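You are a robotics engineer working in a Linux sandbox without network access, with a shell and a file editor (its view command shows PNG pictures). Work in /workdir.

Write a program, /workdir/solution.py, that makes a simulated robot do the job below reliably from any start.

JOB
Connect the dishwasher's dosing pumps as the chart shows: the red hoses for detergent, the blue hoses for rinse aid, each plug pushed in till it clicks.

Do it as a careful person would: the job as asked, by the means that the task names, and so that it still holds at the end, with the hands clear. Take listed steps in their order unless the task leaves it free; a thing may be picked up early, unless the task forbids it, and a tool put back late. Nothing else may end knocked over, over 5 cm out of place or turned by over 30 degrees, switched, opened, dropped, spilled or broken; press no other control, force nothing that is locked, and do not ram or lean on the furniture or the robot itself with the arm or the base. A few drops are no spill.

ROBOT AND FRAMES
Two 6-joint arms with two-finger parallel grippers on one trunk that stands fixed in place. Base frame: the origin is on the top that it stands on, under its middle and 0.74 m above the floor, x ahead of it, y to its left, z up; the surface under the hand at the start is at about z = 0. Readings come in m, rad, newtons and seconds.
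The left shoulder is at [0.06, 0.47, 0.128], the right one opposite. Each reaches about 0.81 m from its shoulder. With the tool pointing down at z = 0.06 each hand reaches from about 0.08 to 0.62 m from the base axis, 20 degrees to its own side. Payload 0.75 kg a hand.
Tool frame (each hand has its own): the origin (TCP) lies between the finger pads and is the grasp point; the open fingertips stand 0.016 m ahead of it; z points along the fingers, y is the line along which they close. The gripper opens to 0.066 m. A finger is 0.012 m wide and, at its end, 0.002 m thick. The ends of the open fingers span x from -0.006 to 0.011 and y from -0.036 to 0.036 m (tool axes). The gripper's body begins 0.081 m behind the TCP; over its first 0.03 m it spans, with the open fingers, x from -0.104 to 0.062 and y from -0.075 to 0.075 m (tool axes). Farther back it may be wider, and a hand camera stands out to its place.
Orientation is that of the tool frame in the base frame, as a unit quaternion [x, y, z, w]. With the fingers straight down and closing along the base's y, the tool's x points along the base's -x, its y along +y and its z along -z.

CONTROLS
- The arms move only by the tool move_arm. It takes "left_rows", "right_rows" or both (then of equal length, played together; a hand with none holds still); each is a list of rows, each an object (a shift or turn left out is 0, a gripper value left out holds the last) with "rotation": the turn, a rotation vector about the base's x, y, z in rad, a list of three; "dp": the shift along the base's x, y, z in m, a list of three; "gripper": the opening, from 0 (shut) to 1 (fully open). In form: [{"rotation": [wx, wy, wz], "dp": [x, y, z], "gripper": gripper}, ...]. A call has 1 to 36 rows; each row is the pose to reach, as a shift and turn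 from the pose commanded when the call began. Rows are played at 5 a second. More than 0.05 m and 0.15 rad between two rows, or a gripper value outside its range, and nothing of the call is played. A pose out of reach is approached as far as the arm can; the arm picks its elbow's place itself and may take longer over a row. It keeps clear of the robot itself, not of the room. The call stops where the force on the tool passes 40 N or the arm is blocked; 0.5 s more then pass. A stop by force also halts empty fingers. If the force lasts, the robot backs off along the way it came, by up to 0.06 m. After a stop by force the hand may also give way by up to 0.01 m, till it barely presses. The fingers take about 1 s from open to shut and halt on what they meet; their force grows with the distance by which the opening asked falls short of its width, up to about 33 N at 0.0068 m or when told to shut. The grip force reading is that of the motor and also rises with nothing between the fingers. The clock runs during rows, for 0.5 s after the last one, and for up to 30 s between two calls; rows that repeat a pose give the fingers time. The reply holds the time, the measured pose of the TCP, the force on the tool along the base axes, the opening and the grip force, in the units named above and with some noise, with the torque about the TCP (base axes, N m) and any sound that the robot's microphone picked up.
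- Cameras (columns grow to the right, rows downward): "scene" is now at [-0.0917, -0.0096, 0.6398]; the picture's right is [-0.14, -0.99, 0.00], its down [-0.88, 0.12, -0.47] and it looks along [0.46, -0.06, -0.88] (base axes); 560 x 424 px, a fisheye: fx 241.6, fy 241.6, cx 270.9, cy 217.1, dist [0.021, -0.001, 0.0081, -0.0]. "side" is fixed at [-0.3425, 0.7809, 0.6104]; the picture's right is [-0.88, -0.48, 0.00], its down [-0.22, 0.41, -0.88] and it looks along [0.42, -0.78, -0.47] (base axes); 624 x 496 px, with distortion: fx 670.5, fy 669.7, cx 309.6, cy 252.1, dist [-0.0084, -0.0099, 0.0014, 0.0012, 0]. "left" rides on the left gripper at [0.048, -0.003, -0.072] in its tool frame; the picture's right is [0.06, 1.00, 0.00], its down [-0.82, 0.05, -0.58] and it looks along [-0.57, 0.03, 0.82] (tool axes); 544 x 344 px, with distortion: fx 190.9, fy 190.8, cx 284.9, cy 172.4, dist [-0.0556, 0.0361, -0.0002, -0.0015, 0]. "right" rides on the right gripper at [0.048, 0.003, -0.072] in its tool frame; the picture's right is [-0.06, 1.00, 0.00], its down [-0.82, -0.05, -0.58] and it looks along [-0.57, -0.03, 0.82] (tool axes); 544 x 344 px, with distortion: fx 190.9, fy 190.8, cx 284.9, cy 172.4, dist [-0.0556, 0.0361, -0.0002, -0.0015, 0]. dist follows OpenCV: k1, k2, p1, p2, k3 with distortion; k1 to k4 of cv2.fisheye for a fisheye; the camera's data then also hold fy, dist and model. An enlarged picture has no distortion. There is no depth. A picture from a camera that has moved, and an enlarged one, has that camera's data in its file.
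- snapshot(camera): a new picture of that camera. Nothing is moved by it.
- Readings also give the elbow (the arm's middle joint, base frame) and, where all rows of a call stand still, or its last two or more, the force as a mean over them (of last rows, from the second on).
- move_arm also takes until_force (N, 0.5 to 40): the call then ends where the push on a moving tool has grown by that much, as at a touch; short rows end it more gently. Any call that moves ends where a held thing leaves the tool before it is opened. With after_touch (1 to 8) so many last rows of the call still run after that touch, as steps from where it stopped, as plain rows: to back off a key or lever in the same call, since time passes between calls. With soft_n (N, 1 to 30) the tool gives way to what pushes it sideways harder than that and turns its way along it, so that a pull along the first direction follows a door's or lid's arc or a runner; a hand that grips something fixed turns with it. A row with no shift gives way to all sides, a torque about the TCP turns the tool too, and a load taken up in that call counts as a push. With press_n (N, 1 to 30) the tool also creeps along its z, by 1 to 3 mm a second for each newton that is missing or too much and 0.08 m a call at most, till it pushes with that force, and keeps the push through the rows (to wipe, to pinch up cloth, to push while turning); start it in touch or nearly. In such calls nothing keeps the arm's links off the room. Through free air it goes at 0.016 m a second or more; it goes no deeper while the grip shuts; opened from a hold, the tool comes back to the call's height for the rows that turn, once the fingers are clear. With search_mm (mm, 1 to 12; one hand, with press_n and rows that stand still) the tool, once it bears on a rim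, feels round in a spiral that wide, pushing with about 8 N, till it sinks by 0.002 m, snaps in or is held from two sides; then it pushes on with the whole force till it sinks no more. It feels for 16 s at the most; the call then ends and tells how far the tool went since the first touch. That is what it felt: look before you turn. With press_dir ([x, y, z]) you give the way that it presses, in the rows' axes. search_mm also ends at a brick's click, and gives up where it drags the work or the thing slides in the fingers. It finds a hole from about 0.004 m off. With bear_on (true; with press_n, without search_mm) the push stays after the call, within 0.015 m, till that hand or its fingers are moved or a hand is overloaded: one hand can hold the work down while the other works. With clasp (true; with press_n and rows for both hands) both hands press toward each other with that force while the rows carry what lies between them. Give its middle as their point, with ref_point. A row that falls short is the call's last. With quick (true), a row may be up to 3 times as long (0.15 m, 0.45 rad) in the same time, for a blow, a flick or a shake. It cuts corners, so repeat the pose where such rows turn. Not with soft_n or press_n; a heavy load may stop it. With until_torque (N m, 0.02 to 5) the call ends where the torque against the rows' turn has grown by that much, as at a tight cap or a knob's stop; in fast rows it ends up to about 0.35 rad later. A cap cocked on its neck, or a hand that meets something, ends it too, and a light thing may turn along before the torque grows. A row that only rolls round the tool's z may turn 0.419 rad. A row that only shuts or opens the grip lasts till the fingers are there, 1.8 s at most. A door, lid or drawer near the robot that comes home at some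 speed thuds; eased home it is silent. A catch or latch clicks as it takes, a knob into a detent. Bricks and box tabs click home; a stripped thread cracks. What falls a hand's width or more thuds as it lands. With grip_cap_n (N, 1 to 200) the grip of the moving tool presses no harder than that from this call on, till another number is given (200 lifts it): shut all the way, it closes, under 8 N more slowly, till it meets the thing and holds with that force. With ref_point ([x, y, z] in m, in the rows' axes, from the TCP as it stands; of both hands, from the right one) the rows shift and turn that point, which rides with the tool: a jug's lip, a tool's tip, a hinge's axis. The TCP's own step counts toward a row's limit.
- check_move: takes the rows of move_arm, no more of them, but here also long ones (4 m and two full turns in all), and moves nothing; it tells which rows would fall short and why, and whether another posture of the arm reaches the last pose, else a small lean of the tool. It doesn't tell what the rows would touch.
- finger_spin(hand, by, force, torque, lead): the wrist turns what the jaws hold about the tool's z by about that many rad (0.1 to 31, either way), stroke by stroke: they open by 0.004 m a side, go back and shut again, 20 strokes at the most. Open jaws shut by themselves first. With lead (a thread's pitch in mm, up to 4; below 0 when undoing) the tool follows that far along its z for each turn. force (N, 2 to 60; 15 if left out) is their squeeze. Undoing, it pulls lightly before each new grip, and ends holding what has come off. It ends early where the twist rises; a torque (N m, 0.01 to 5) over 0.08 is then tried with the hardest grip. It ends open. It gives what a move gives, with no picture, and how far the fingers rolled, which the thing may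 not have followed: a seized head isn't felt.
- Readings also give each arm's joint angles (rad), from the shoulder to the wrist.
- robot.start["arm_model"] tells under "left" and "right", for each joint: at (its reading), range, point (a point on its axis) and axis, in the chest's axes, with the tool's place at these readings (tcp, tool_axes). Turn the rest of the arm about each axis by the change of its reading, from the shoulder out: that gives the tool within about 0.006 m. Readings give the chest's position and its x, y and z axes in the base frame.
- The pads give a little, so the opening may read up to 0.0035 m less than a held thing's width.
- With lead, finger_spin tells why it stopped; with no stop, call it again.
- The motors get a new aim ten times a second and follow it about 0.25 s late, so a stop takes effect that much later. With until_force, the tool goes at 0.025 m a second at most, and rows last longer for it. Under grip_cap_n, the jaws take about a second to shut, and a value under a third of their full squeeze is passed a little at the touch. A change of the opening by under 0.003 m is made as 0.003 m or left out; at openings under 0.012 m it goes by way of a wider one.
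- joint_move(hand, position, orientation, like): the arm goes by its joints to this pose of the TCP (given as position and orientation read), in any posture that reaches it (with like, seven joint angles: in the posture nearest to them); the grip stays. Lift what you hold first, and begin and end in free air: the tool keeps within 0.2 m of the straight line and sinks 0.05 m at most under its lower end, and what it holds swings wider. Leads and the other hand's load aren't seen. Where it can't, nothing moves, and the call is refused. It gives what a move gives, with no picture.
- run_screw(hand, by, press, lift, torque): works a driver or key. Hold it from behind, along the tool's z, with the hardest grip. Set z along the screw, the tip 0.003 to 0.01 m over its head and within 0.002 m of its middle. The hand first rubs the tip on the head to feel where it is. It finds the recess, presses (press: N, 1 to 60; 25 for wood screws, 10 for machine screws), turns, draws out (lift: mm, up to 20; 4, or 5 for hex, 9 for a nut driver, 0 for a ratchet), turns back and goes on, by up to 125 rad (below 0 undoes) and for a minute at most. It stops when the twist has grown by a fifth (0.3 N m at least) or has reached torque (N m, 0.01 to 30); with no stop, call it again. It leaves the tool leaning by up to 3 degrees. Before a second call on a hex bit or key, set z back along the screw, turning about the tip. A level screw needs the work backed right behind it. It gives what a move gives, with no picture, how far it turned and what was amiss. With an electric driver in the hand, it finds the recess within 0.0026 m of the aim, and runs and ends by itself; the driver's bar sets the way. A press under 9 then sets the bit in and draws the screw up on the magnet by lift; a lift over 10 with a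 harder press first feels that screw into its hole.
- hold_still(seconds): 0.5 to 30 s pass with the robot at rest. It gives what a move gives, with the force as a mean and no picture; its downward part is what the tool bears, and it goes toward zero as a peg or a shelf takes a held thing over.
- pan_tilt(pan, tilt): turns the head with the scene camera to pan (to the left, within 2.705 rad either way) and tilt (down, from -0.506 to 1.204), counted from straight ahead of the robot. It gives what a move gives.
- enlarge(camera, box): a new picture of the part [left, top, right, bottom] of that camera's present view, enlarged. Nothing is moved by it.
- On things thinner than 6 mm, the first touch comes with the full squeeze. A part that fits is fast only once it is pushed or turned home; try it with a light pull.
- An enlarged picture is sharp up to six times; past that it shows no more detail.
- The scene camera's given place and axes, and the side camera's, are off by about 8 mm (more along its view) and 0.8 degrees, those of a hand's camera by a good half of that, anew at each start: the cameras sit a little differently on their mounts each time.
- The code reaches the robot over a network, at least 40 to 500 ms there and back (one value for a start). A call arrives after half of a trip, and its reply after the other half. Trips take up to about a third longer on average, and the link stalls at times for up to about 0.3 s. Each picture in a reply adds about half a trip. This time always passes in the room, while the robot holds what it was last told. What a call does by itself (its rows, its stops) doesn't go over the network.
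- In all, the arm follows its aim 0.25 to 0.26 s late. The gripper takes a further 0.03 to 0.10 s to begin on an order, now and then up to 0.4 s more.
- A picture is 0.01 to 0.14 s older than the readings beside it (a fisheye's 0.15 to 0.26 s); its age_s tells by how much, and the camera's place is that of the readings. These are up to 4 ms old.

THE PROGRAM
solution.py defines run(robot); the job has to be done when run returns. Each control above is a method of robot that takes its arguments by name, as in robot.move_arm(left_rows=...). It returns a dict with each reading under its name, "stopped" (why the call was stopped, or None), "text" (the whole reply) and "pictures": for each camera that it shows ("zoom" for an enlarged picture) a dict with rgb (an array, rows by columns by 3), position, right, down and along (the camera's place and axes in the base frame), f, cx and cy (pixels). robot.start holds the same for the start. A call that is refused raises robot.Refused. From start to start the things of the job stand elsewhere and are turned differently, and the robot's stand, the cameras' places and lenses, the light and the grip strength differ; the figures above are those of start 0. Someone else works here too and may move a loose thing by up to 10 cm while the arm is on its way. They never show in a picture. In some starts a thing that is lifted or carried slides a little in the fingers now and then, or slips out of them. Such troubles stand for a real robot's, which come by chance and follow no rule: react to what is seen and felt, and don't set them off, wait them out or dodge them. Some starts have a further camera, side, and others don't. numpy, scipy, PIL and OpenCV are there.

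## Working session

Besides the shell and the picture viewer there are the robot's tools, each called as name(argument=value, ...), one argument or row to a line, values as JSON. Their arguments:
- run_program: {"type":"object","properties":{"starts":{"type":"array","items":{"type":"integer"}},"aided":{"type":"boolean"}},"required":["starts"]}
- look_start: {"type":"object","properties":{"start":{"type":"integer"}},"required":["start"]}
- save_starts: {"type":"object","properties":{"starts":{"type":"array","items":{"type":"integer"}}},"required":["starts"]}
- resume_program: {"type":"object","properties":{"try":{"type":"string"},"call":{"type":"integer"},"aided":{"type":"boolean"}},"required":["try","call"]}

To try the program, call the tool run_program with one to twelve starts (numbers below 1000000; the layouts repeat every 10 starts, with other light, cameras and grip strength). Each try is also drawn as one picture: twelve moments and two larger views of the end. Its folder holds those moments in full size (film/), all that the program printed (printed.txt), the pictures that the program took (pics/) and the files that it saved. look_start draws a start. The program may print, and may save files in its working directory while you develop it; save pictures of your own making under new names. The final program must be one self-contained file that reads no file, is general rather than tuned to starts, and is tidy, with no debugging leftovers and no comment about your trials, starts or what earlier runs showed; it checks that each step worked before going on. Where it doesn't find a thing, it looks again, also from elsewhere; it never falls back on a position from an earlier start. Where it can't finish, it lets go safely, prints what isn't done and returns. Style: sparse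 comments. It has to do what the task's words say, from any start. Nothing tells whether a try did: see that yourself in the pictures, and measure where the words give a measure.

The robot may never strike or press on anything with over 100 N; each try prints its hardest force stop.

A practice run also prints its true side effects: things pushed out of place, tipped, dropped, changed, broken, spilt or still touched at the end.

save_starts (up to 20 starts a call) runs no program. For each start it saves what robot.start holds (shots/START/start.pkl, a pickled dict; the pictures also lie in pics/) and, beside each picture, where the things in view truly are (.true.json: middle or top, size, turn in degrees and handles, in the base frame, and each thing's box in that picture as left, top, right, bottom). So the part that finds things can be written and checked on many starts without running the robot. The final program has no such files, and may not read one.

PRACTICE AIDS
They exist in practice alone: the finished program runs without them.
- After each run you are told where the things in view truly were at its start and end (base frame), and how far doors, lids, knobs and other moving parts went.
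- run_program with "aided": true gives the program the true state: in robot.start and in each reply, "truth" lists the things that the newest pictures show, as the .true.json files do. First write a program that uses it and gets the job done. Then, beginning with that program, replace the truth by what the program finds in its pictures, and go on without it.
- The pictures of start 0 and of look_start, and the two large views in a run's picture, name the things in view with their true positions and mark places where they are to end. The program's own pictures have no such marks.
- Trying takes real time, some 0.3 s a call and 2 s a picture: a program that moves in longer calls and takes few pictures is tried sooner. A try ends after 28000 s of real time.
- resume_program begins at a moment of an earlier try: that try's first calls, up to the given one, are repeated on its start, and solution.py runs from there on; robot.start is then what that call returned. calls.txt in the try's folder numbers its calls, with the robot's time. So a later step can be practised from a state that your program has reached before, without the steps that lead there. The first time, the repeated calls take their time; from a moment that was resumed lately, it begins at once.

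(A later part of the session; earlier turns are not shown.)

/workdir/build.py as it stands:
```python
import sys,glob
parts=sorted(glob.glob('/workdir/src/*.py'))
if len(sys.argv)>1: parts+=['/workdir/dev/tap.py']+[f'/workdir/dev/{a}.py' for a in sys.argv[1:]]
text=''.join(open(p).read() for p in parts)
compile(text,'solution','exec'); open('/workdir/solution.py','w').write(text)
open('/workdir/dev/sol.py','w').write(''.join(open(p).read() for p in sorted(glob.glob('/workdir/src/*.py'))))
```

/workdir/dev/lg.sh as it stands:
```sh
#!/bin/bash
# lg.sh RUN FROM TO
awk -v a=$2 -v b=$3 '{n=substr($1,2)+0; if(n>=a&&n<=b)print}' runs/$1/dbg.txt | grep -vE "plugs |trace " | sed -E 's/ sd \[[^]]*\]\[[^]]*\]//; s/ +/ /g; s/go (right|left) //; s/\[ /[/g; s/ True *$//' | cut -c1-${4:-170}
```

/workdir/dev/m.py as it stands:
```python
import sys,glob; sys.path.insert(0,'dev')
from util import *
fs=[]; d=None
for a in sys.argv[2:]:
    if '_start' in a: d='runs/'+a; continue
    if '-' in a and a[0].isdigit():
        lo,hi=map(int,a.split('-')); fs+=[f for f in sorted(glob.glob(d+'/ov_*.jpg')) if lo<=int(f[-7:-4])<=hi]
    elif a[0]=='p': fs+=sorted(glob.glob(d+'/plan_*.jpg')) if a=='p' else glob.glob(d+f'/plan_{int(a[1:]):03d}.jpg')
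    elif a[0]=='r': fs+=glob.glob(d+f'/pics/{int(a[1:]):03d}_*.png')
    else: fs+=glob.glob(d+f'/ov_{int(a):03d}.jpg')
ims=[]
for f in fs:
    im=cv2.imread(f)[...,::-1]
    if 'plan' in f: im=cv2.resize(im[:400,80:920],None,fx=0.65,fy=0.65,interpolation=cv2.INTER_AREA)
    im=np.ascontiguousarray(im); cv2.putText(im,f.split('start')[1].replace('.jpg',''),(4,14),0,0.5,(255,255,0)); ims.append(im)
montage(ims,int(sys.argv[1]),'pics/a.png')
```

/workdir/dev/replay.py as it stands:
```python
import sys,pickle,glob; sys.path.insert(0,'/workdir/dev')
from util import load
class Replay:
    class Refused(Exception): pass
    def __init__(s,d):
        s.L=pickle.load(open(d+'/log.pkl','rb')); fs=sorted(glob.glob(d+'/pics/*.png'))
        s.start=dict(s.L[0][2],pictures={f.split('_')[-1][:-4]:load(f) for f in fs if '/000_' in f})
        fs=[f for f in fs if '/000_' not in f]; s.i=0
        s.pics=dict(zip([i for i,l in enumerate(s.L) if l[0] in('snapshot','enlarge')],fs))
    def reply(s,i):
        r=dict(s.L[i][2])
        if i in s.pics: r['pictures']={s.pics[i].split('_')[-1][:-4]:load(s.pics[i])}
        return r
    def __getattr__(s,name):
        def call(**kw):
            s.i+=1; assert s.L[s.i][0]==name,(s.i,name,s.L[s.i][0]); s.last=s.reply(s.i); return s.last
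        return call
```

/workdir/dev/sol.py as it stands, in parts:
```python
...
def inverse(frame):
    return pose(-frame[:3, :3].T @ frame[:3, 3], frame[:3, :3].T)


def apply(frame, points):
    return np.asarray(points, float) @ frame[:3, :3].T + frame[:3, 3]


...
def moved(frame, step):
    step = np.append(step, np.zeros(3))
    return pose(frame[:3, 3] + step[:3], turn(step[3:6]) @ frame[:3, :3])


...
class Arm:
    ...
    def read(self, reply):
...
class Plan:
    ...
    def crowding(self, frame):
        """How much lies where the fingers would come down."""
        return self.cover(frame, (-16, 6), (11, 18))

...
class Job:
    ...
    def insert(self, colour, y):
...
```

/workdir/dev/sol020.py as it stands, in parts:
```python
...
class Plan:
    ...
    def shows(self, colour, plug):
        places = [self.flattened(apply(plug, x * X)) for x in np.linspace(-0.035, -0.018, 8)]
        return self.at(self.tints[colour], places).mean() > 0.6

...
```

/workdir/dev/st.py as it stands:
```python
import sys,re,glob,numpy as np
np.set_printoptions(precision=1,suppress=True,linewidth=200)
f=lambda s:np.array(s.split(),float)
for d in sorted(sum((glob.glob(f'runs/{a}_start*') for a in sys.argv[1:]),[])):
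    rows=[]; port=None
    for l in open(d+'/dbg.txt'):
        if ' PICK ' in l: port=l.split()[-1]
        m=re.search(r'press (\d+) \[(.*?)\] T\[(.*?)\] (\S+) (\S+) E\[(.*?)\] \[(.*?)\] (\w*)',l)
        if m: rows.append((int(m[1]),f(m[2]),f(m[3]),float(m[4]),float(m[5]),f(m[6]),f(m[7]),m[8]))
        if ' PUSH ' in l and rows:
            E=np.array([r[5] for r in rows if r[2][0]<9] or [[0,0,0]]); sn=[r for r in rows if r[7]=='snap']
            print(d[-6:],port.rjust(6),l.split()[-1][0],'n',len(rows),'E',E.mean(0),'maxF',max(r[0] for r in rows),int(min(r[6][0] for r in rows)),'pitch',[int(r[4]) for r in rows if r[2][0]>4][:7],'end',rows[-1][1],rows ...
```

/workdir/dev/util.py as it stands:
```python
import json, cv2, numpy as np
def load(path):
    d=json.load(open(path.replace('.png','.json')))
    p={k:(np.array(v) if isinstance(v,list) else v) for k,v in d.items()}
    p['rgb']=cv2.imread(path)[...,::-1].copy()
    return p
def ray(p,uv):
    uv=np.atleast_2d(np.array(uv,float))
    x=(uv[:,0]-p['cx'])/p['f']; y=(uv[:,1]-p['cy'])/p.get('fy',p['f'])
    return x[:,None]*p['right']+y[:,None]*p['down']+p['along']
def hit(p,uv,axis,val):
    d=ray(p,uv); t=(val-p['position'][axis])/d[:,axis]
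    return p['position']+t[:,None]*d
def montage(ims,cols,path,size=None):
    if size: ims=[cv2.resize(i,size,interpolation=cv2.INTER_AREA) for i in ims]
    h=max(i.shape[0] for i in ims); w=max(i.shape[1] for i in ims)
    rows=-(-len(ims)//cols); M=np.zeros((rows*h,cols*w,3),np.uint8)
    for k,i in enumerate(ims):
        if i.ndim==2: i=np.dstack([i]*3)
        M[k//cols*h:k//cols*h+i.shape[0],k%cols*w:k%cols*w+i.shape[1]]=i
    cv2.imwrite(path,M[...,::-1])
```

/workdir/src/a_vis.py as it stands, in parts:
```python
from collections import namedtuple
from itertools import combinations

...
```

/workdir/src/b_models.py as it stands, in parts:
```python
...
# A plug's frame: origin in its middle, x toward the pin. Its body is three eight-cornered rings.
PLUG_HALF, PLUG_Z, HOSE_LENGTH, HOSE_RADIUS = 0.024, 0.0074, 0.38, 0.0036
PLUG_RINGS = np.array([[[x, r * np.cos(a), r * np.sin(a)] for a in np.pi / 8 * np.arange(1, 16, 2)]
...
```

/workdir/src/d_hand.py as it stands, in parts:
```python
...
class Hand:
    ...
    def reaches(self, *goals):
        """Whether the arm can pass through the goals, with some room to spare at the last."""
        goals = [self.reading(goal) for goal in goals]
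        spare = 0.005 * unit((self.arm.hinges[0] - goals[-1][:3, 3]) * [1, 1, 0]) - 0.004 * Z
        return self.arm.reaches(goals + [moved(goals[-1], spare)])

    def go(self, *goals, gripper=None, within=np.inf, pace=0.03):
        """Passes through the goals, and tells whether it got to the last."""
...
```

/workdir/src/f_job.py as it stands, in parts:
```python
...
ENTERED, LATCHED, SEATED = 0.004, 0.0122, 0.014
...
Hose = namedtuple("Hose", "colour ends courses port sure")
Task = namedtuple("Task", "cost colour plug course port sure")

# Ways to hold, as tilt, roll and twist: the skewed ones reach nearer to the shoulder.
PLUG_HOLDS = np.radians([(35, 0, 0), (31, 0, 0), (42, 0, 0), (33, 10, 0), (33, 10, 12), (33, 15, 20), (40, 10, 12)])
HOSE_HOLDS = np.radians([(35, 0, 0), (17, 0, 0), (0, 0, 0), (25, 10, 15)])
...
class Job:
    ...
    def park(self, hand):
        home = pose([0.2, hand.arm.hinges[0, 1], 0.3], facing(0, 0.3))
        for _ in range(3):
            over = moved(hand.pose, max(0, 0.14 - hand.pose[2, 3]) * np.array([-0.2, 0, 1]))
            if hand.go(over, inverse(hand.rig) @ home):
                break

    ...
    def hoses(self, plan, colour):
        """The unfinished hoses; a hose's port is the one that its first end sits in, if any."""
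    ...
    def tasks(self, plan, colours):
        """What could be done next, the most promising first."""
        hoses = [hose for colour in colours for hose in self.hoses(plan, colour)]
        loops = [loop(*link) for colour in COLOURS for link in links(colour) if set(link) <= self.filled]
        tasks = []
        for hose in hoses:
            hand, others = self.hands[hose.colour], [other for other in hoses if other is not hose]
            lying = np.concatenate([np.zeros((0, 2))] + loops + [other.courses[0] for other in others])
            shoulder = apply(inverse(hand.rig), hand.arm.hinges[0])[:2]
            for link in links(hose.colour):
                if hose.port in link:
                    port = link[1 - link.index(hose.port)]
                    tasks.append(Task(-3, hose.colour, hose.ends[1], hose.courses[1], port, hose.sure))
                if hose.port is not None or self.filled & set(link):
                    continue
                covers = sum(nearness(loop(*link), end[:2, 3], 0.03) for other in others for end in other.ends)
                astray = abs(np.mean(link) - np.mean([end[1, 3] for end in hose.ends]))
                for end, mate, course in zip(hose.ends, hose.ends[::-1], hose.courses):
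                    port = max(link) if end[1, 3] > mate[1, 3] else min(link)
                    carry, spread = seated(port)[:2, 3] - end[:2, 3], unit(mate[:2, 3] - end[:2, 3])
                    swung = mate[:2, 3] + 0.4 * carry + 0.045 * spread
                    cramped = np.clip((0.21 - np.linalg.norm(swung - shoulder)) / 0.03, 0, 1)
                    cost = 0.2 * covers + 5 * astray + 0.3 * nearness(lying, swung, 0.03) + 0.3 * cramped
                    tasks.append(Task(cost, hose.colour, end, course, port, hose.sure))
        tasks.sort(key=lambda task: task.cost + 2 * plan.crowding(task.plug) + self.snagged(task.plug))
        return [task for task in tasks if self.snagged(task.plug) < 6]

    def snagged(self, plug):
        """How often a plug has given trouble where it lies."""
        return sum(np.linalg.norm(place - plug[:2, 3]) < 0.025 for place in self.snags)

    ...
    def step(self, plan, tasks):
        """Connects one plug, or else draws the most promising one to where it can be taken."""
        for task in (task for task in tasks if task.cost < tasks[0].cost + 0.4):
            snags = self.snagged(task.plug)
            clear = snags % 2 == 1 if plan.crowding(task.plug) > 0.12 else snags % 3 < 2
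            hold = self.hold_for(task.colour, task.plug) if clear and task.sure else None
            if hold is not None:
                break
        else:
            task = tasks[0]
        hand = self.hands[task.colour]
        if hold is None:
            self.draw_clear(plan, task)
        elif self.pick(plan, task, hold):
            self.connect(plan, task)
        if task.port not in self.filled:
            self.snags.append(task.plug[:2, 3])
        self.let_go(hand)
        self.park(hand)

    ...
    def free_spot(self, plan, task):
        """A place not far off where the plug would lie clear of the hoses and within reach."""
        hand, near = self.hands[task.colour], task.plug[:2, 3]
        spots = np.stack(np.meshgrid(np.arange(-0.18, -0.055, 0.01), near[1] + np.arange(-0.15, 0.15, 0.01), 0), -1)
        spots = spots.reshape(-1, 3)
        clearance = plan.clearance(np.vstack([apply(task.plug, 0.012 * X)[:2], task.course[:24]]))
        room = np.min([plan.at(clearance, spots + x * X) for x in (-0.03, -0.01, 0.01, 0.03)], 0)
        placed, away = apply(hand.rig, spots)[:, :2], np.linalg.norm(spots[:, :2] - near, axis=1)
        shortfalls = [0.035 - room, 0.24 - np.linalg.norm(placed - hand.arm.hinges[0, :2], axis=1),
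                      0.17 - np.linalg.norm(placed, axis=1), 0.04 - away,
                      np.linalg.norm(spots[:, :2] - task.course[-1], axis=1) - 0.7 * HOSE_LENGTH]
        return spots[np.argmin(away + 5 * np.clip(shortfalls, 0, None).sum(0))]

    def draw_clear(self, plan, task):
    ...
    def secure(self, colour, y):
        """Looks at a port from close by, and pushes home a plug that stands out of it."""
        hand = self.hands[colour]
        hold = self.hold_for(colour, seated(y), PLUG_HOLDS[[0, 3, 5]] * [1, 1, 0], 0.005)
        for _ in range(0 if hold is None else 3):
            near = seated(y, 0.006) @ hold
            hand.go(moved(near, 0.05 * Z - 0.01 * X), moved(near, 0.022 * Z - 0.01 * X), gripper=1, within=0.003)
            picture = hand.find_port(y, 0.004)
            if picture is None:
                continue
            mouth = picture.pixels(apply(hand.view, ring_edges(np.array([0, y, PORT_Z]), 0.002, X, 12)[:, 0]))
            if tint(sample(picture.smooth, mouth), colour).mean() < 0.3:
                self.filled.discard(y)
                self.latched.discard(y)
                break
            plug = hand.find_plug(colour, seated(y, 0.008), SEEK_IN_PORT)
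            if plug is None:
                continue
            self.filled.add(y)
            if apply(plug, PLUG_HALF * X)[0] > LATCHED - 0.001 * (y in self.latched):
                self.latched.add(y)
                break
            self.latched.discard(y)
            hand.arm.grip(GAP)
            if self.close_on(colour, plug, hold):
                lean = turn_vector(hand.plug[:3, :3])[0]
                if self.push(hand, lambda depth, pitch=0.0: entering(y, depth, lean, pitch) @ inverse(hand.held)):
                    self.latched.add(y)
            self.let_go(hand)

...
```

```bash
cd /workdir; dev/lg.sh 027_start63 200 210 190; python3 dev/m.py 3 027_start63 203-207; python3 dev/st.py 027
```

```text
[200] plug [-25.8 282.6 7.1][-5.1 -1. 6.3]truth [0.276, 0.298, 0.008] 6.0 90 (share 0.77 n 241)
[201] [-37.8 282.3 18.4] miss [0.4 -0.1 0. ] F [4. 0.1 7.7]
[203] plug [-25.9 283.4 7.2][-4. -0.8 6.3]truth [0.276, 0.299, 0.008] 6.0 90 (share 0.72 n 227)
[203] grip True 0.0136 [-9.2 -0.3 -6.5] [1.1 7.1 -0.1] 0.72
[203] PICK True [-21. 279. 7.4][0. 0. 6.] 0.33
[204] [-73.8 279. 20.8] miss [0.4 0.6 -1.4] F [5.6 -11.5 -9.1] True tip [-36.4 -47.1 -30.8]
[205] reaches True [-60.9 330. 51.5][-0. 
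[206] [-60.9 330. 51.5] miss [-0.4 -1.4 2.1] F [-2.9 -1.5 7.1] True tip [-24.4 -1.5 2.4]
[207] plug None (share 0.24 n 74)
[207] grip False 0.0136 [-9.2 -0.3 -6.5] [1.1 7.1 -0.1] 0.24
[207] INSERT False
[208] [-39. 282.7 25.8] miss [0.5 0.6 -0.1] F [-0.1 -1.9 8.4] True tip [-1.5 -43.3 -24.5]
[209] [-39. 282.7 19.8] miss [1.5 0.4 2.4] F [-3.4 0.5 16.7] True tip [-0.4 -43.5 -27.8]
[210] [-39. 282.7 23.1] miss [0.5 -0. 0.1] F [2.2 0.7 -6.7] True tip [-1.5 -43.9 -27.1]
tart50   0.33 T n 16 E [ 1.4 -0.9  0.6] maxF 18 -25 pitch [0, -1, -1, -1, 0, 0, -1] end [15.4 -0.6  0.7] 14.0
tart50  0.199 T n 16 E [ 0.4 -0.2  0.7] maxF 20 -20 pitch [0, 0, 0, 0, 0, 0, -3] end [14.6 -0.3  0.6] 14.0
tart50  0.145 T n 18 E [ 0.8 -0.4  0.5] maxF 20 -23 pitch [0, 0, 0, 0, 0, 0, 0] end [14.8 -0.4  0.2] 14.0
tart50   0.03 T n 16 E [ 0.9 -0.2  0.7] maxF 20 -20 pitch [-1, -1, -1, -1, -1, -2, -1] end [14.8 -0.   0.3] 14.0
tart50  -0.33 T n 17 E [-1.  -0.2  1.9] maxF 20 -25 pitch [5, 4, 4, 5, 5, 2, 2] end [13.3 -0.4  1. ] 14.0
tart50 -0.145 T n 14 E [-0.1 -0.2  2.1] maxF 18 -21 pitch [2, 1, 1, 1, 1, 2, 2] end [14.2 -0.3  1.3] 14.0
tart50  -0.03 T n 14 E [0.1 0.  1.6] maxF 18 -24 pitch [1, 1, 1, 1, 1, 1, 1] end [14.2 -0.3  1.2] 14.0
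tart50 -0.199 T n 14 E [-0.5 -0.4  1.8] maxF 18 -22 pitch [1, 1, 0, 0, 0, 1, 1] end [13.4 -0.6  1.5] 14.0
tart51  0.145 T n 19 E [ 1.  -0.3  0.6] maxF 20 -20 pitch [-1, -1, -1, -1, -1, -1, -3] end [14.7 -0.2  0.5] 14.0
tart51   0.03 T n 17 E [ 0.3 -0.3  0.4] maxF 18 -19 pitch [-1, -1, -1, -1, -1, -1, -1] end [14.4  0.   0.7] 14.0
tart51  0.199 T n 15 E [ 0.7 -0.3  0.4] maxF 17 -18 pitch [0, 0, 0, 0, 0, 0, 0] end [14.5 -0.1  0.3] 14.0
tart51   0.33 T n 16 E [ 0.6 -0.4  0.5] maxF 17 -25 pitch [1, -1, -1, -1, 0, 0, -1] end [14.5 -0.2  0.7] 14.0
tart51  -0.03 T n 12 E [ 1.1 -0.  -0.4] maxF 18 -21 pitch [-1, -1, -1, -1, -1, -1] end [15.4 -0.4  0.1] 14.0
tart51 -0.199 T n 16 E [ 1.2 -0.3 -0.1] maxF 20 -17 pitch [0, -1, -1, -1, -1, -3, -1] end [15.5 -0.9 -0. ] 14.0
tart51 -0.145 T n 19 E [ 1.1 -0.2 -0.6] maxF 22 -22 pitch [-1, -2, -2, -2, -3, -3, 0] end [15.5 -0.5 -0.4] 14.0
tart51  -0.33 T n 16 E [ 1.5 -0.5 -0. ] maxF 17 -23 pitch [-1, -1, -1, -1, -1, -1, -1] end [15.9 -0.9  0.2] 14.0
tart57  -0.03 T n 13 E [ 0.6 -0.2  0.3] maxF 17 -19 pitch [-1, -1, -1, -1, -1, -1] end [14.7 -0.3  0.4] 14.0
tart57 -0.199 T n 14 E [ 0.8 -0.   0.3] maxF 20 -17 pitch [-1, 0, -1, -1, -1, -2, -1] end [14.8 -0.4  0.1] 14.0
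tart57   0.33 T n 16 E [-0.4  0.   0.5] maxF 17 -22 pitch [0, 0, 0, 0, 0, 0, 0] end [13.6  0.  -0.5] 14.0
tart57  0.199 T n 18 E [ 0.  -0.   0.8] maxF 20 -19 pitch [2, 1, 2, 2, 2, 0, 1] end [14.5  0.4  0.2] 14.0
tart57 -0.145 T n 16 E [ 0.6 -0.1  0.6] maxF 20 -21 pitch [0, -1, -1, 0, 0, -3, -1] end [14.5 -0.6  0.7] 14.0
tart57  -0.33 T n 16 E [ 1.6 -0.2  0.6] maxF 17 -24 pitch [0, 0, 0, 0, 0, 0, 1] end [15.9 -0.5 -0.2] 14.0
tart57   0.03 T n 16 E [ 0.6 -0.2  1.1] maxF 18 -23 pitch [0, 0, 0, 0, -1, -1, -1] end [14.8  0.1  1.1] 14.0
tart57  0.145 T n 15 E [ 0.3 -0.   1. ] maxF 17 -21 pitch [0, 0, 0, 0, 0, 0, 0] end [14.3 -0.2  0.7] 14.0
tart59  -0.33 T n 19 E [0.7 0.6 1.3] maxF 17 -29 pitch [0, 0, 0, 0, 0, 0, 0] end [15.2  0.6  0.5] 14.0
tart59 -0.145 T n 16 E [-0.2 -0.2  1.5] maxF 20 -22 pitch [0, 0, 0, 0, 0, 0, 0] end [14.1 -0.1  0.8] 14.0
tart59 -0.199 T n 15 E [-0.5  0.3  1. ] maxF 17 -22 pitch [1, 1, 1, 1, 1, 1, 1] end [13.7  0.1  0.8] 14.0
tart59  -0.03 T n 15 E [ 0.8 -0.8  1.6] maxF 17 -24 pitch [1, 0, 0, 1, 1, 1, 0] end [14.8 -0.9  1.2] 14.0
tart59   0.03 T n 17 E [ 0.5 -0.4  0.9] maxF 20 -18 pitch [0, 0, 0, 0, 0, -3, -1] end [14.5 -0.2  1. ] 14.0
tart59  0.145 T n 18 E [ 0.7 -0.3  0.5] maxF 20 -20 pitch [0, 0, 0, 0, 0, 0, -3] end [14.8 -0.1  0.7] 14.0
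tart59   0.33 T n 14 E [-0.8 -0.7  0.8] maxF 17 -27 pitch [1, 1, 1, 1, 2, 2, 2] end [13.  -0.8 -0. ] 14.0
tart59  0.199 T n 14 E [-0.5 -0.3  0.9] maxF 20 -18 pitch [0, 0, 0, 0, 0, 0, -2] end [13.3 -0.   0.6] 14.0
tart62  -0.03 T n 13 E [0.8 0.1 0.9] maxF 18 -20 pitch [0, 0, 0, 0, 0, 0, 0] end [15.1  0.1  0.6] 14.0
tart62 -0.199 T n 16 E [ 0.  -0.2  1.3] maxF 20 -19 pitch [0, 0, 0, 0, 0, 0, -1] end [13.8 -0.2  0.7] 14.0
tart62  -0.33 T n 19 E [ 1.2 -0.1  1.2] maxF 18 -25 pitch [0, 0, 1, 1, 2, 2, 2] end [15.3 -0.1  0.6] 14.0
tart62 -0.145 T n 14 E [0.4 0.3 1.4] maxF 17 -19 pitch [0, 0, 0, 0, 0, 1, 1] end [14.4  0.2  1. ] 14.0
tart62  0.199 T n 16 E [ 1.1 -0.   0.6] maxF 20 -22 pitch [0, -1, -1, -1, -1, -2, -1] end [15.6 -0.1  0.6] 14.0
tart62   0.33 T n 20 E [2.4 0.4 0.5] maxF 20 -34 pitch [1, 1, 1, 1, 1, 2, 2] end [17.5  0.  -0.3] 14.0
tart62   0.03 T n 17 E [1.7 0.3 1.1] maxF 17 -19 pitch [1, 1, 1, 1, 1, 1, 1] end [16.1  0.3  0.8] 14.0
tart62  0.145 T n 14 E [ 1.1 -0.1  0.6] maxF 17 -20 pitch [0, 0, 0, 0, 0, 0, 0] end [15.3 -0.3  0.6] 14.0
tart63   0.03 T n 17 E [1.4 0.2 0.3] maxF 18 -19 pitch [0, 0, 0, -1, -1, -1, 0] end [15.5  0.4 -0.1] 14.0
tart63  0.145 T n 15 E [0.6 0.4 0.3] maxF 20 -19 pitch [-1, -1, -1, -1, -1, -2, 0] end [14.8  0.4 -0.1] 14.0
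tart63  0.199 T n 16 E [ 0.4  1.4 -0. ] maxF 17 -24 pitch [-1, -1, -1, -1, -1, -1, -1] end [14.5  0.8 -0.1] 14.0
tart63   0.33 T n 16 E [0.2 0.  0.8] maxF 17 -20 pitch [0, 0, 1, 1, 1, 1, 1] end [14.2  0.5  0.1] 14.0
tart63  -0.03 T n 16 E [ 0.9  0.1 -0. ] maxF 18 -23 pitch [-1, -1, -1, -1, -1, -1] end [15.3 -0.1  0.1] 14.0
tart63 -0.199 T n 17 E [ 1.3 -0.3  0. ] maxF 20 -23 pitch [0, 0, 0, 0, 0, -3, -1] end [15.5 -0.1  0.1] 14.0
tart63 -0.145 T n 16 E [ 0.7  0.5 -0.2] maxF 18 -20 pitch [-1, -2, -2, -2, -2, -2] end [15.  -0.1  0.4] 14.0
tart63  -0.33 T n 18 E [1.3 0.3 0.1] maxF 17 -18 pitch [0, 0, 0, 0, 0, -1, -1] end [15.2  0.1  0.5] 14.0
tart66   0.03 T n 16 E [ 1.1  0.3 -0.4] maxF 18 -20 pitch [-2, -2, -2, -2, -2, -2, -2] end [15.   0.7  0.2] 14.0
tart66  0.145 T n 15 E [0.5 0.1 0.6] maxF 20 -18 pitch [0, 0, 0, 0, 0, 0, -2] end [14.4  0.4  0.6] 14.0
tart66  -0.03 T n 16 E [ 0.4 -0.2  0.1] maxF 20 -19 pitch [0, 0, 0, -1, -1, -2, -1] end [14.2  0.1 -0.1] 14.0
tart66 -0.199 T n 15 E [-0.5 -0.5  0.4] maxF 18 -22 pitch [-1, -1, -1, -1, -1, -1, -1] end [13.3  0.1  0.5] 14.0
tart66  0.199 T n 17 E [1.2 0.7 0.2] maxF 20 -19 pitch [0, 0, 0, 0, 0, 0, 0] end [15.1  1.1  0.2] 14.0
tart66   0.33 T n 16 E [1.4 1.  0.3] maxF 17 -24 pitch [0, 0, 0, 0, 0, 0, 0] end [15.2  0.8  0.1] 14.0
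tart66 -0.145 T n 14 E [0.1 0.1 0.2] maxF 20 -19 pitch [0, 0, 0, 0, -2, 0, 0] end [13.8  0.1 -0. ] 14.0
tart66  -0.33 T n 17 E [ 0.4 -0.2  0. ] maxF 18 -18 pitch [-1, -1, -1, -1, -1, -1, -1] end [13.7 -0.6 -0.1] 14.0
tart68 -0.199 T n 15 E [0.9 0.2 0.6] maxF 20 -21 pitch [0, 0, 0, 0, 0, 0, -1] end [15.   0.3  0.2] 14.0
tart68  -0.03 T n 16 E [ 1.4 -0.1  0.6] maxF 17 -20 pitch [0, 0, 0, 0, 0, 0, 0] end [15.4  0.1  0.3] 14.0
tart68   0.33 T n 16 E [ 0.7 -0.1  0.6] maxF 20 -31 pitch [2, 2, 2, 2, 3, 3, 4] end [15.1  0.7 -0. ] 14.0
tart68  0.199 T n 16 E [0.2 0.2 0.9] maxF 20 -17 pitch [0, 1, 0, 0, 0, -2, -1] end [14.4  0.5  1. ] 14.0
tart68   0.03 T n 19 E [ 1.  -0.   0.6] maxF 22 -22 pitch [0, 0, 0, 0, 0, -2, 1] end [15.2  0.4  0.2] 14.0
tart68  0.145 T n 20 E [0.7 0.1 0.8] maxF 18 -22 pitch [0, 1, 0, 0, 0, 0, 0] end [14.4  0.6  0.3] 14.0
tart68 -0.145 T n 15 E [1.  0.1 0.6] maxF 17 -21 pitch [0, 0, 0, 0, 1, 0, 0] end [15.   0.4  0.1] 14.0
tart68  -0.33 T n 16 E [1.4 0.1 0.8] maxF 17 -21 pitch [0, 0, 0, 0, 0, 0, 0] end [15.9  0.6  0.8] 14.0
```

View /workdir/pics/a.png

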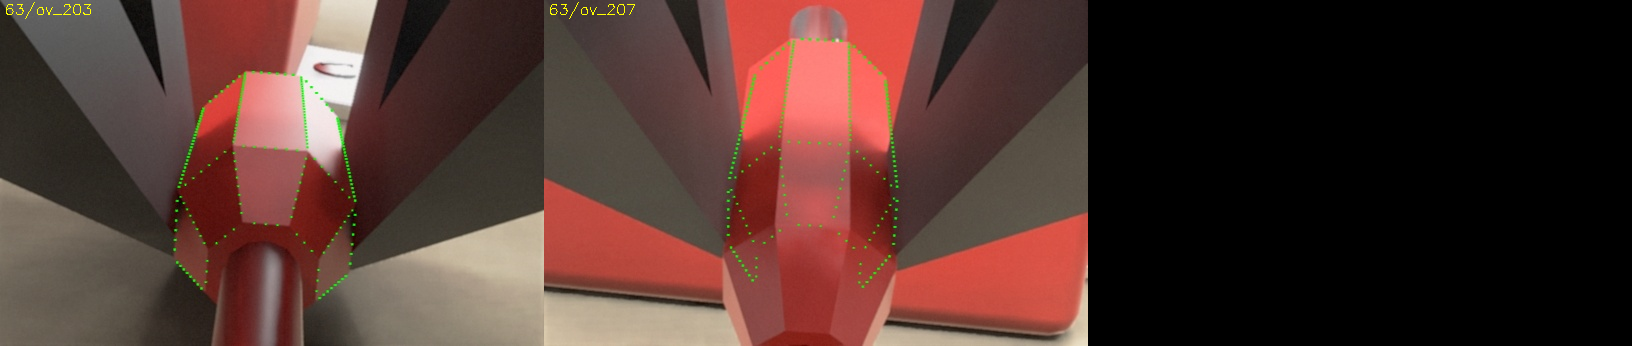

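```bash
cd /workdir; python3 - <<'E'
def sub(f, a, b):
    s=open(f).read(); assert s.count(a)==1,(f,a,s.count(a)); open(f,'w').write(s.replace(a,b))
f='src/f_job.py'
sub(f,'Task = namedtuple("Task", "cost colour plug course port sure")','Task = namedtuple("Task", "cost colour plug mate course port sure")')
sub(f,'Task(-3, hose.colour, hose.ends[1], hose.courses[1], port, hose.sure)','Task(-3, hose.colour, *hose.ends[::-1], hose.courses[1], port, hose.sure)')
sub(f,'Task(cost, hose.colour, end, course, port, hose.sure)','Task(cost, hose.colour, end, mate, course, port, hose.sure)')
sub(f,'2 * plan.crowding(task.plug) + self.snagged(task.plug))','2 * plan.crowding(task.plug) + 0.1 * self.snagged(task.plug)**2)')
sub(f,'''        for task in (task for task in tasks if task.cost < tasks[0].cost + 0.4):''','''        for task in (task for task in tasks if task.cost < tasks[0].cost + 0.25):''')
sub(f,'''        """A place not far off where the plug would lie clear of the hoses and within reach."""
        hand, near = self.hands[task.colour], task.plug[:2, 3]
        spots = np.stack(np.meshgrid(np.arange(-0.18, -0.055, 0.01), near[1] + np.arange(-0.15, 0.15, 0.01), 0), -1)
        spots = spots.reshape(-1, 3)
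''','''        """A place clear of the hoses and within reach, near to where the hose's own bend would lay the plug."""
        hand, plug = self.hands[task.colour], task.plug[:3, 3]
        rest = apply(task.mate, np.sign(apply(inverse(task.mate), plug)[1]) * HOSE_SPREAD * Y)
        spots = np.mgrid[-0.18:-0.055:0.01, plug[1] - 0.15:plug[1] + 0.15:0.01, 0:1].reshape(3, -1).T
''')
sub(f,'''        placed, away = apply(hand.rig, spots)[:, :2], np.linalg.norm(spots[:, :2] - near, axis=1)
        shortfalls = [0.035 - room, 0.24 - np.linalg.norm(placed - hand.arm.hinges[0, :2], axis=1),
                      0.17 - np.linalg.norm(placed, axis=1), 0.04 - away,
                      np.linalg.norm(spots[:, :2] - task.course[-1], axis=1) - 0.7 * HOSE_LENGTH]
        return spots[np.argmin(away + 5 * np.clip(shortfalls, 0, None).sum(0))]
''','''        shoulder, trunk = apply(inverse(hand.rig), [hand.arm.hinges[0], np.zeros(3)])

        def apart(place):
            return np.linalg.norm(spots[:, :2] - place[:2], axis=1)

        shortfalls = [0.035 - room, 0.24 - apart(shoulder), 0.17 - apart(trunk), 0.04 - apart(plug),
                      apart(task.course[-1]) - 0.7 * HOSE_LENGTH]
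        return spots[np.argmin(0.5 * apart(plug) + apart(rest) + 7 * np.clip(shortfalls, 0, None).sum(0))]
''')
sub(f,'if hand.go(over, inverse(hand.rig) @ home):','if hand.go(over, inverse(hand.rig) @ home, within=0.03):')
sub(f,'''PLUG_HOLDS = np.radians([(35, 0, 0), (31, 0, 0), (42, 0, 0), (33, 10, 0), (33, 10, 12), (33, 15, 20), (40, 10, 12)])''',
'''PLUG_HOLDS = np.radians([(35, 0, 0), (31, 0, 0), (42, 0, 0), (33, 10, 0), (33, 10, 12), (33, 15, 20), (40, 10, 12),
                         (35, 0, -15)])''')
sub('src/b_models.py','PLUG_HALF, PLUG_Z, HOSE_LENGTH, HOSE_RADIUS = 0.024, 0.0074, 0.38, 0.0036','PLUG_HALF, PLUG_Z, HOSE_LENGTH, HOSE_SPREAD = 0.024, 0.0074, 0.38, 0.072')
sub('src/d_hand.py','''        return self.arm.reaches(goals + [moved(goals[-1], spare)])''','''        return self.arm.reaches(goals + [moved(goals[-1], spare)])''')
E
grep -n HOSE_RADIUS src/*.py; python3 - <<'E'
import cv2
a=cv2.imread('/workdir/start0/pics/000_side.png'); b=cv2.imread('/workdir/start0/pics/000_scene.png')
print(a.shape,b.shape)
cv2.imwrite('/workdir/pics/a.png',cv2.resize(b[:260,100:460],None,fx=4,fy=4,interpolation=cv2.INTER_CUBIC))
E
ls /workdir/pics | head -50
```

```text
(496, 624, 3) (424, 560, 3)
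a.png
a0.png
a1.png
kb.png
kc.png
kp.png
m_scene.png
m_scene2.png
```

View /workdir/pics/a.png

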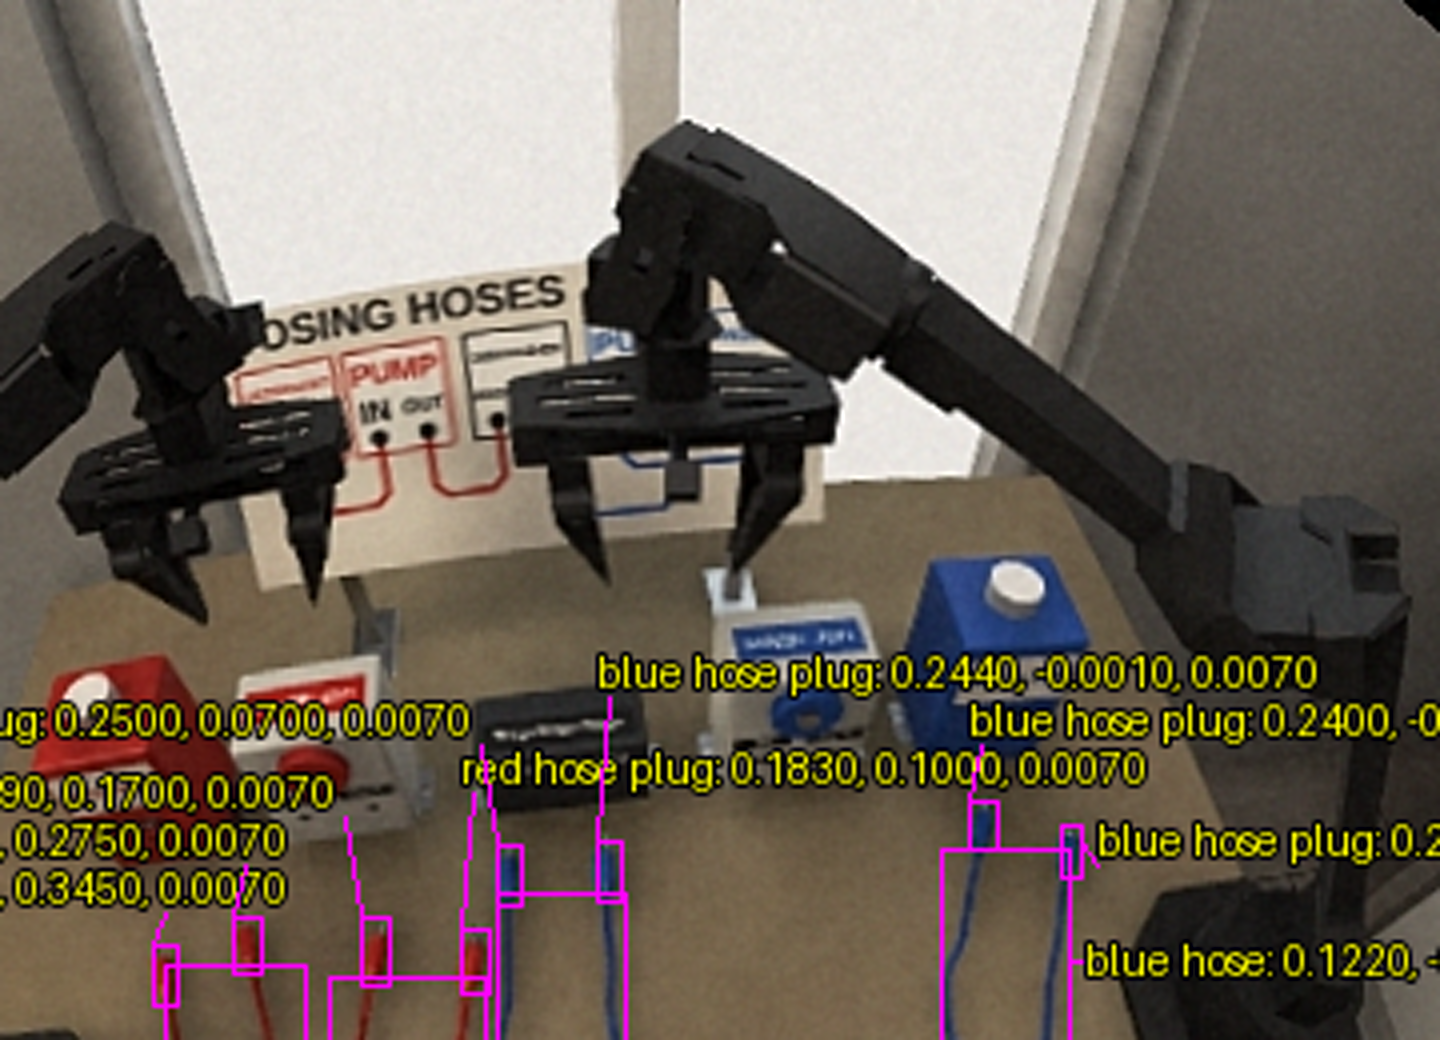

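```bash
cd /workdir; python3 - <<'E'
import sys; sys.path.insert(0,'dev')
from replay import *
from util import *
ims=[];ims2=[]
for d in ['027_start50','027_start51','027_start62','027_start63','026_start54','026_start55','027_start66','027_start57','027_start68','027_start59']:
    R=Replay('runs/'+d); idx=[i for i,l in enumerate(R.L) if l[1].get('camera')=='scene']
    im=cv2.imread(R.pics[idx[0]])[...,::-1]; ims.append(cv2.resize(im[30:170,190:370],None,fx=1.8,fy=1.8,interpolation=cv2.INTER_CUBIC))
    for side in ('left','right'):
        k=[i for i,l in enumerate(R.L) if l[1].get('camera')==side and l[0]=='enlarge'][1]
        im=cv2.imread(R.pics[k])[::-1,::-1,::-1]; ims2.append(cv2.resize(im,(324,205),interpolation=cv2.INTER_AREA))
montage(ims,5,'pics/a0.png'); montage(ims2[::2]+ims2[1::2],5,'pics/a1.png')
a,b=cv2.imread('pics/a0.png'),cv2.imread('pics/a1.png'); w=min(a.shape[1],b.shape[1]); cv2.imwrite('pics/a.png',np.vstack([a[:,:w],b[:,:w]]))
E
```

```text
(no output)
```

View /workdir/pics/a.png

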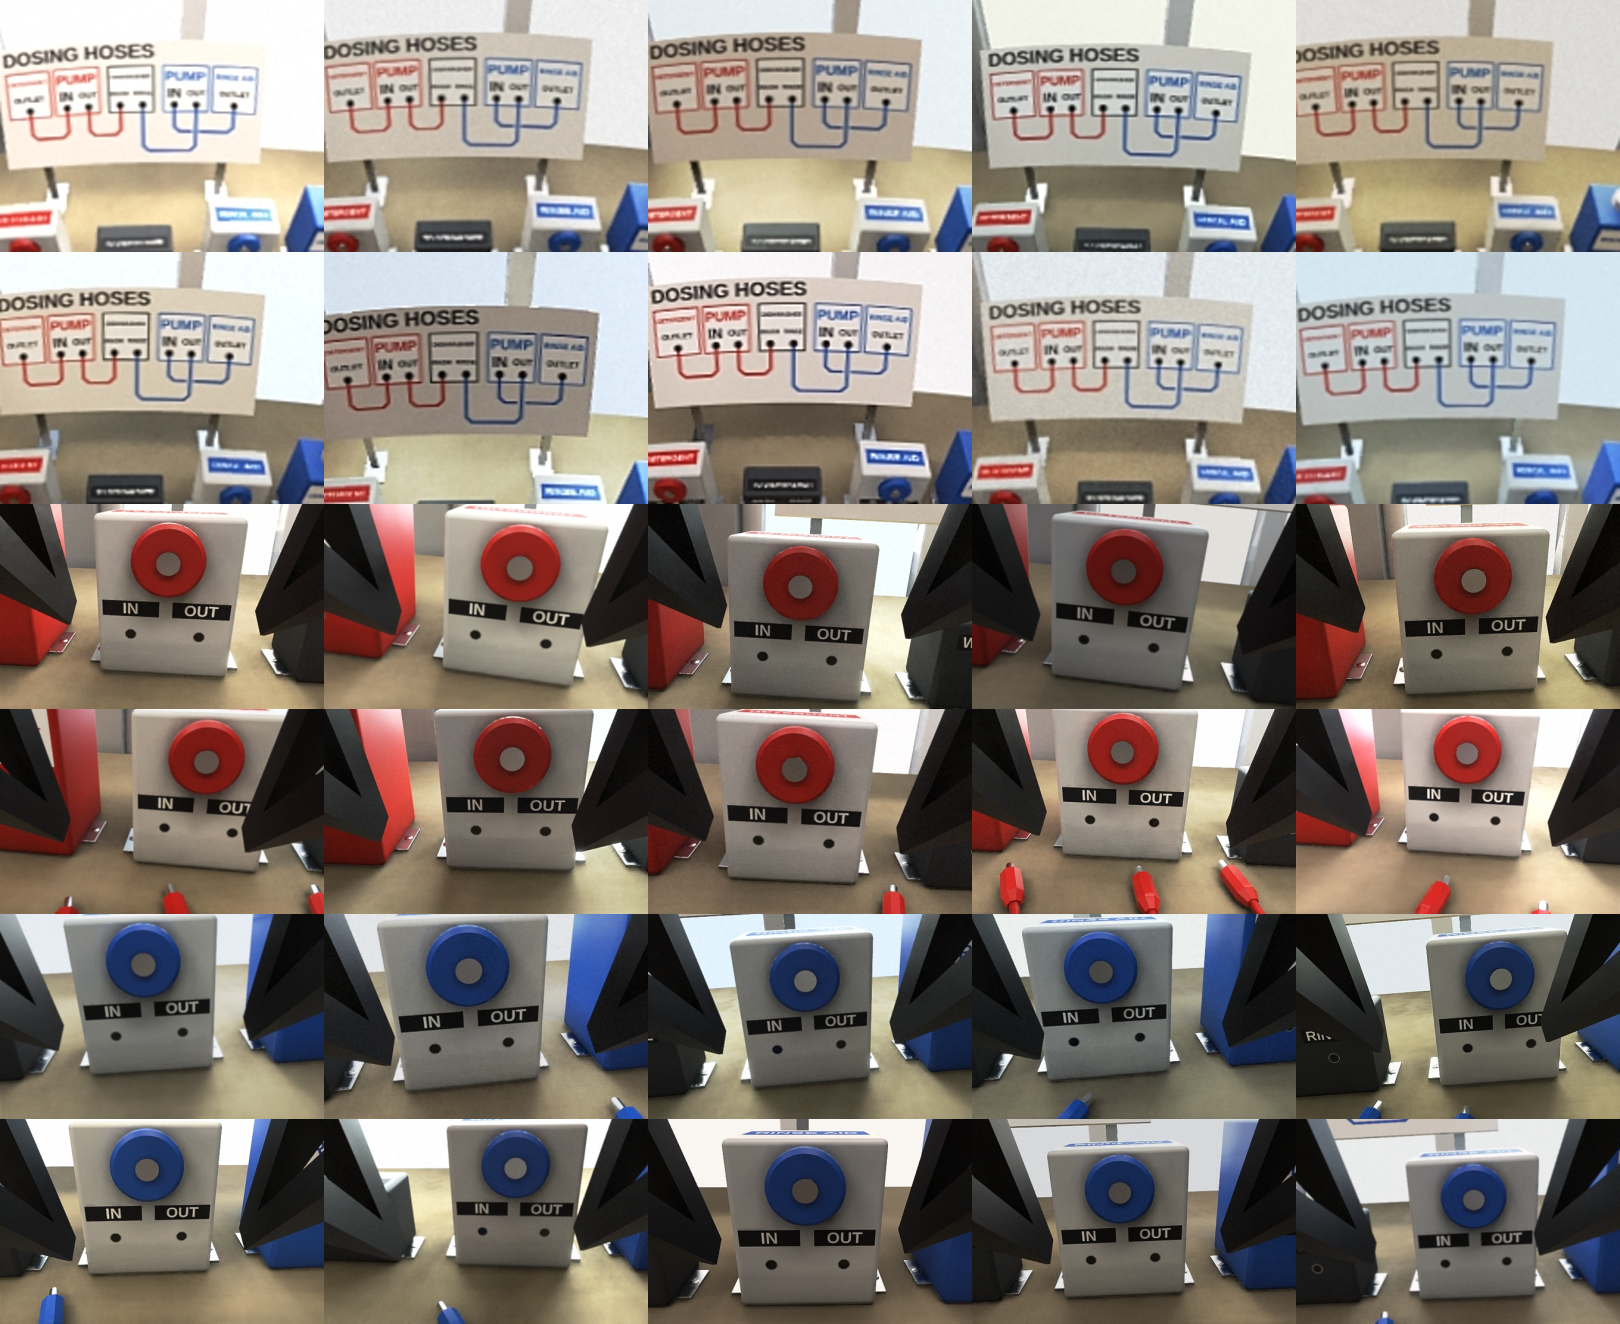

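```bash
cd /workdir; python3 - <<'E'
import re,glob,numpy as np
for d in sorted(glob.glob('runs/02[567]_start*')):
    L=open(d+'/dbg.txt').read().split('\n'); out=[]
    for i,l in enumerate(L):
        if 'SECURE' in l:
            m=re.search(r'plug \[\s*(\S+)',L[i-1]); out.append(f'{float(m.group(1))+24:.1f}' if m else '-')
    print(d[5:],' '.join(out))
E
```

```text
025_start40 12.4 13.7 13.6 14.6 14.2 13.9 13.6 14.0
025_start41 14.5 13.4 13.7 14.2 12.2 13.5 13.6 14.4
025_start42 12.8 13.7 12.6 13.2 13.6 14.8 13.0 13.6 13.7 14.5
025_start45 12.8 13.8 13.8 14.0 13.6 13.5 13.8 13.9
025_start46 14.6 13.5 13.6 14.2 12.8 13.4 13.2 14.4
025_start47 12.6 13.4 13.7 14.5 12.8 12.6 13.8 14.4
025_start48 14.6 13.3 13.7 14.3 12.4 13.7 14.0 14.2
025_start49 13.6 12.7 13.5 13.1 13.6 13.9 13.6 13.9 13.4 14.9
026_start50 
026_start51 
026_start53 12.7 14.0 13.8 14.5 14.5 13.9 12.8 14.2
026_start54 13.1 13.4 13.4 14.4 13.1 13.6 13.4 14.1
026_start55 14.2 13.0 13.8 14.0 13.6 12.6 13.6 13.1
026_start57 12.9 13.9 13.6 14.5 13.4 13.7 - 13.8 13.2 13.9 13.9 14.0 13.4 13.7 13.7 13.6
026_start58 12.9 13.6 13.5 13.8 12.9 14.2 13.8 14.3
026_start59 
027_start50 14.7 13.4 13.2 13.7 12.7 13.2 13.3 13.8
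027_start51 12.6 13.7 13.8 14.0 12.9 13.6 12.8 14.3
027_start57 12.7 13.6 13.8 14.1 13.4 13.9 13.7 14.8
027_start59 12.8 13.5 13.5 13.9 12.5 13.2 13.5 13.5
027_start62 12.6 13.3 13.0 14.2 12.9 13.1 13.3 14.4
027_start63 13.0 13.3 13.7 14.1 13.3 13.0 13.7 13.2
027_start66 13.5 13.5 13.3 14.1 12.9 13.5 13.1 13.1
027_start68 13.0 13.6 13.7 13.6 13.3 13.9 13.5 14.7
```

```bash
cd /workdir; python3 - <<'E'
def sub(f, a, b):
    s=open(f).read(); assert s.count(a)==1,(f,a,s.count(a)); open(f,'w').write(s.replace(a,b))
f='src/f_job.py'; b='src/b_models.py'; e='src/e_scene.py'
sub(f,'''            if apply(plug, PLUG_HALF * X)[0] > LATCHED - 0.001 * (y in self.latched):''','''            if apply(plug, PLUG_HALF * X)[0] > LATCHED + (-0.001 if y in self.latched else 0.0008):''')
sub('src/a_vis.py','from collections import namedtuple\n','''"""Connects the dosing hoses as the chart shows.

The head camera finds the rig and the hoses. Each hand's camera then measures the plug, its seat in the fingers and
the port, and the plug is pushed in till it clicks. Lengths are in metres, poses are 4 x 4 matrices.
"""

from collections import namedtuple
''')
E
python3 build.py; awk 'length>120{print FILENAME": "FNR": "length}' src/*.py; python3 -m pyflakes solution.py 2>&1 | head; python3 -m pycodestyle --max-line-length=120 solution.py 2>&1 | head -20; for n in $(grep -oE "def [a-z_]+" solution.py | cut -d' ' -f2 | sort -u) $(grep -oE "\b[A-Z][A-Z_]{2,}\b" solution.py | sort -u); do c=$(grep -cw $n solution.py); [ $c -lt 2 ] && echo unused $n; done; grep -n "doubt" solution.py | grep -i "fit\b\|Fit" 
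```

```text
src/b_models.py: 60: 121
src/b_models.py: 82: 124
src/f_job.py: 240: 121
python3.13: No module named pyflakes
python3.13: No module named pycodestyle
unused BORDER_REPLICATE
unused INTER_LINEAR
unused RINSE
unused WASH
15:Fit = namedtuple("Fit", "view share count doubt")
552:        fit = fit_view(pictures, lambda _: edges, view, tcp, [doubt] * 3 + [3 * doubt] * 3, reaches, hidden, start)
```

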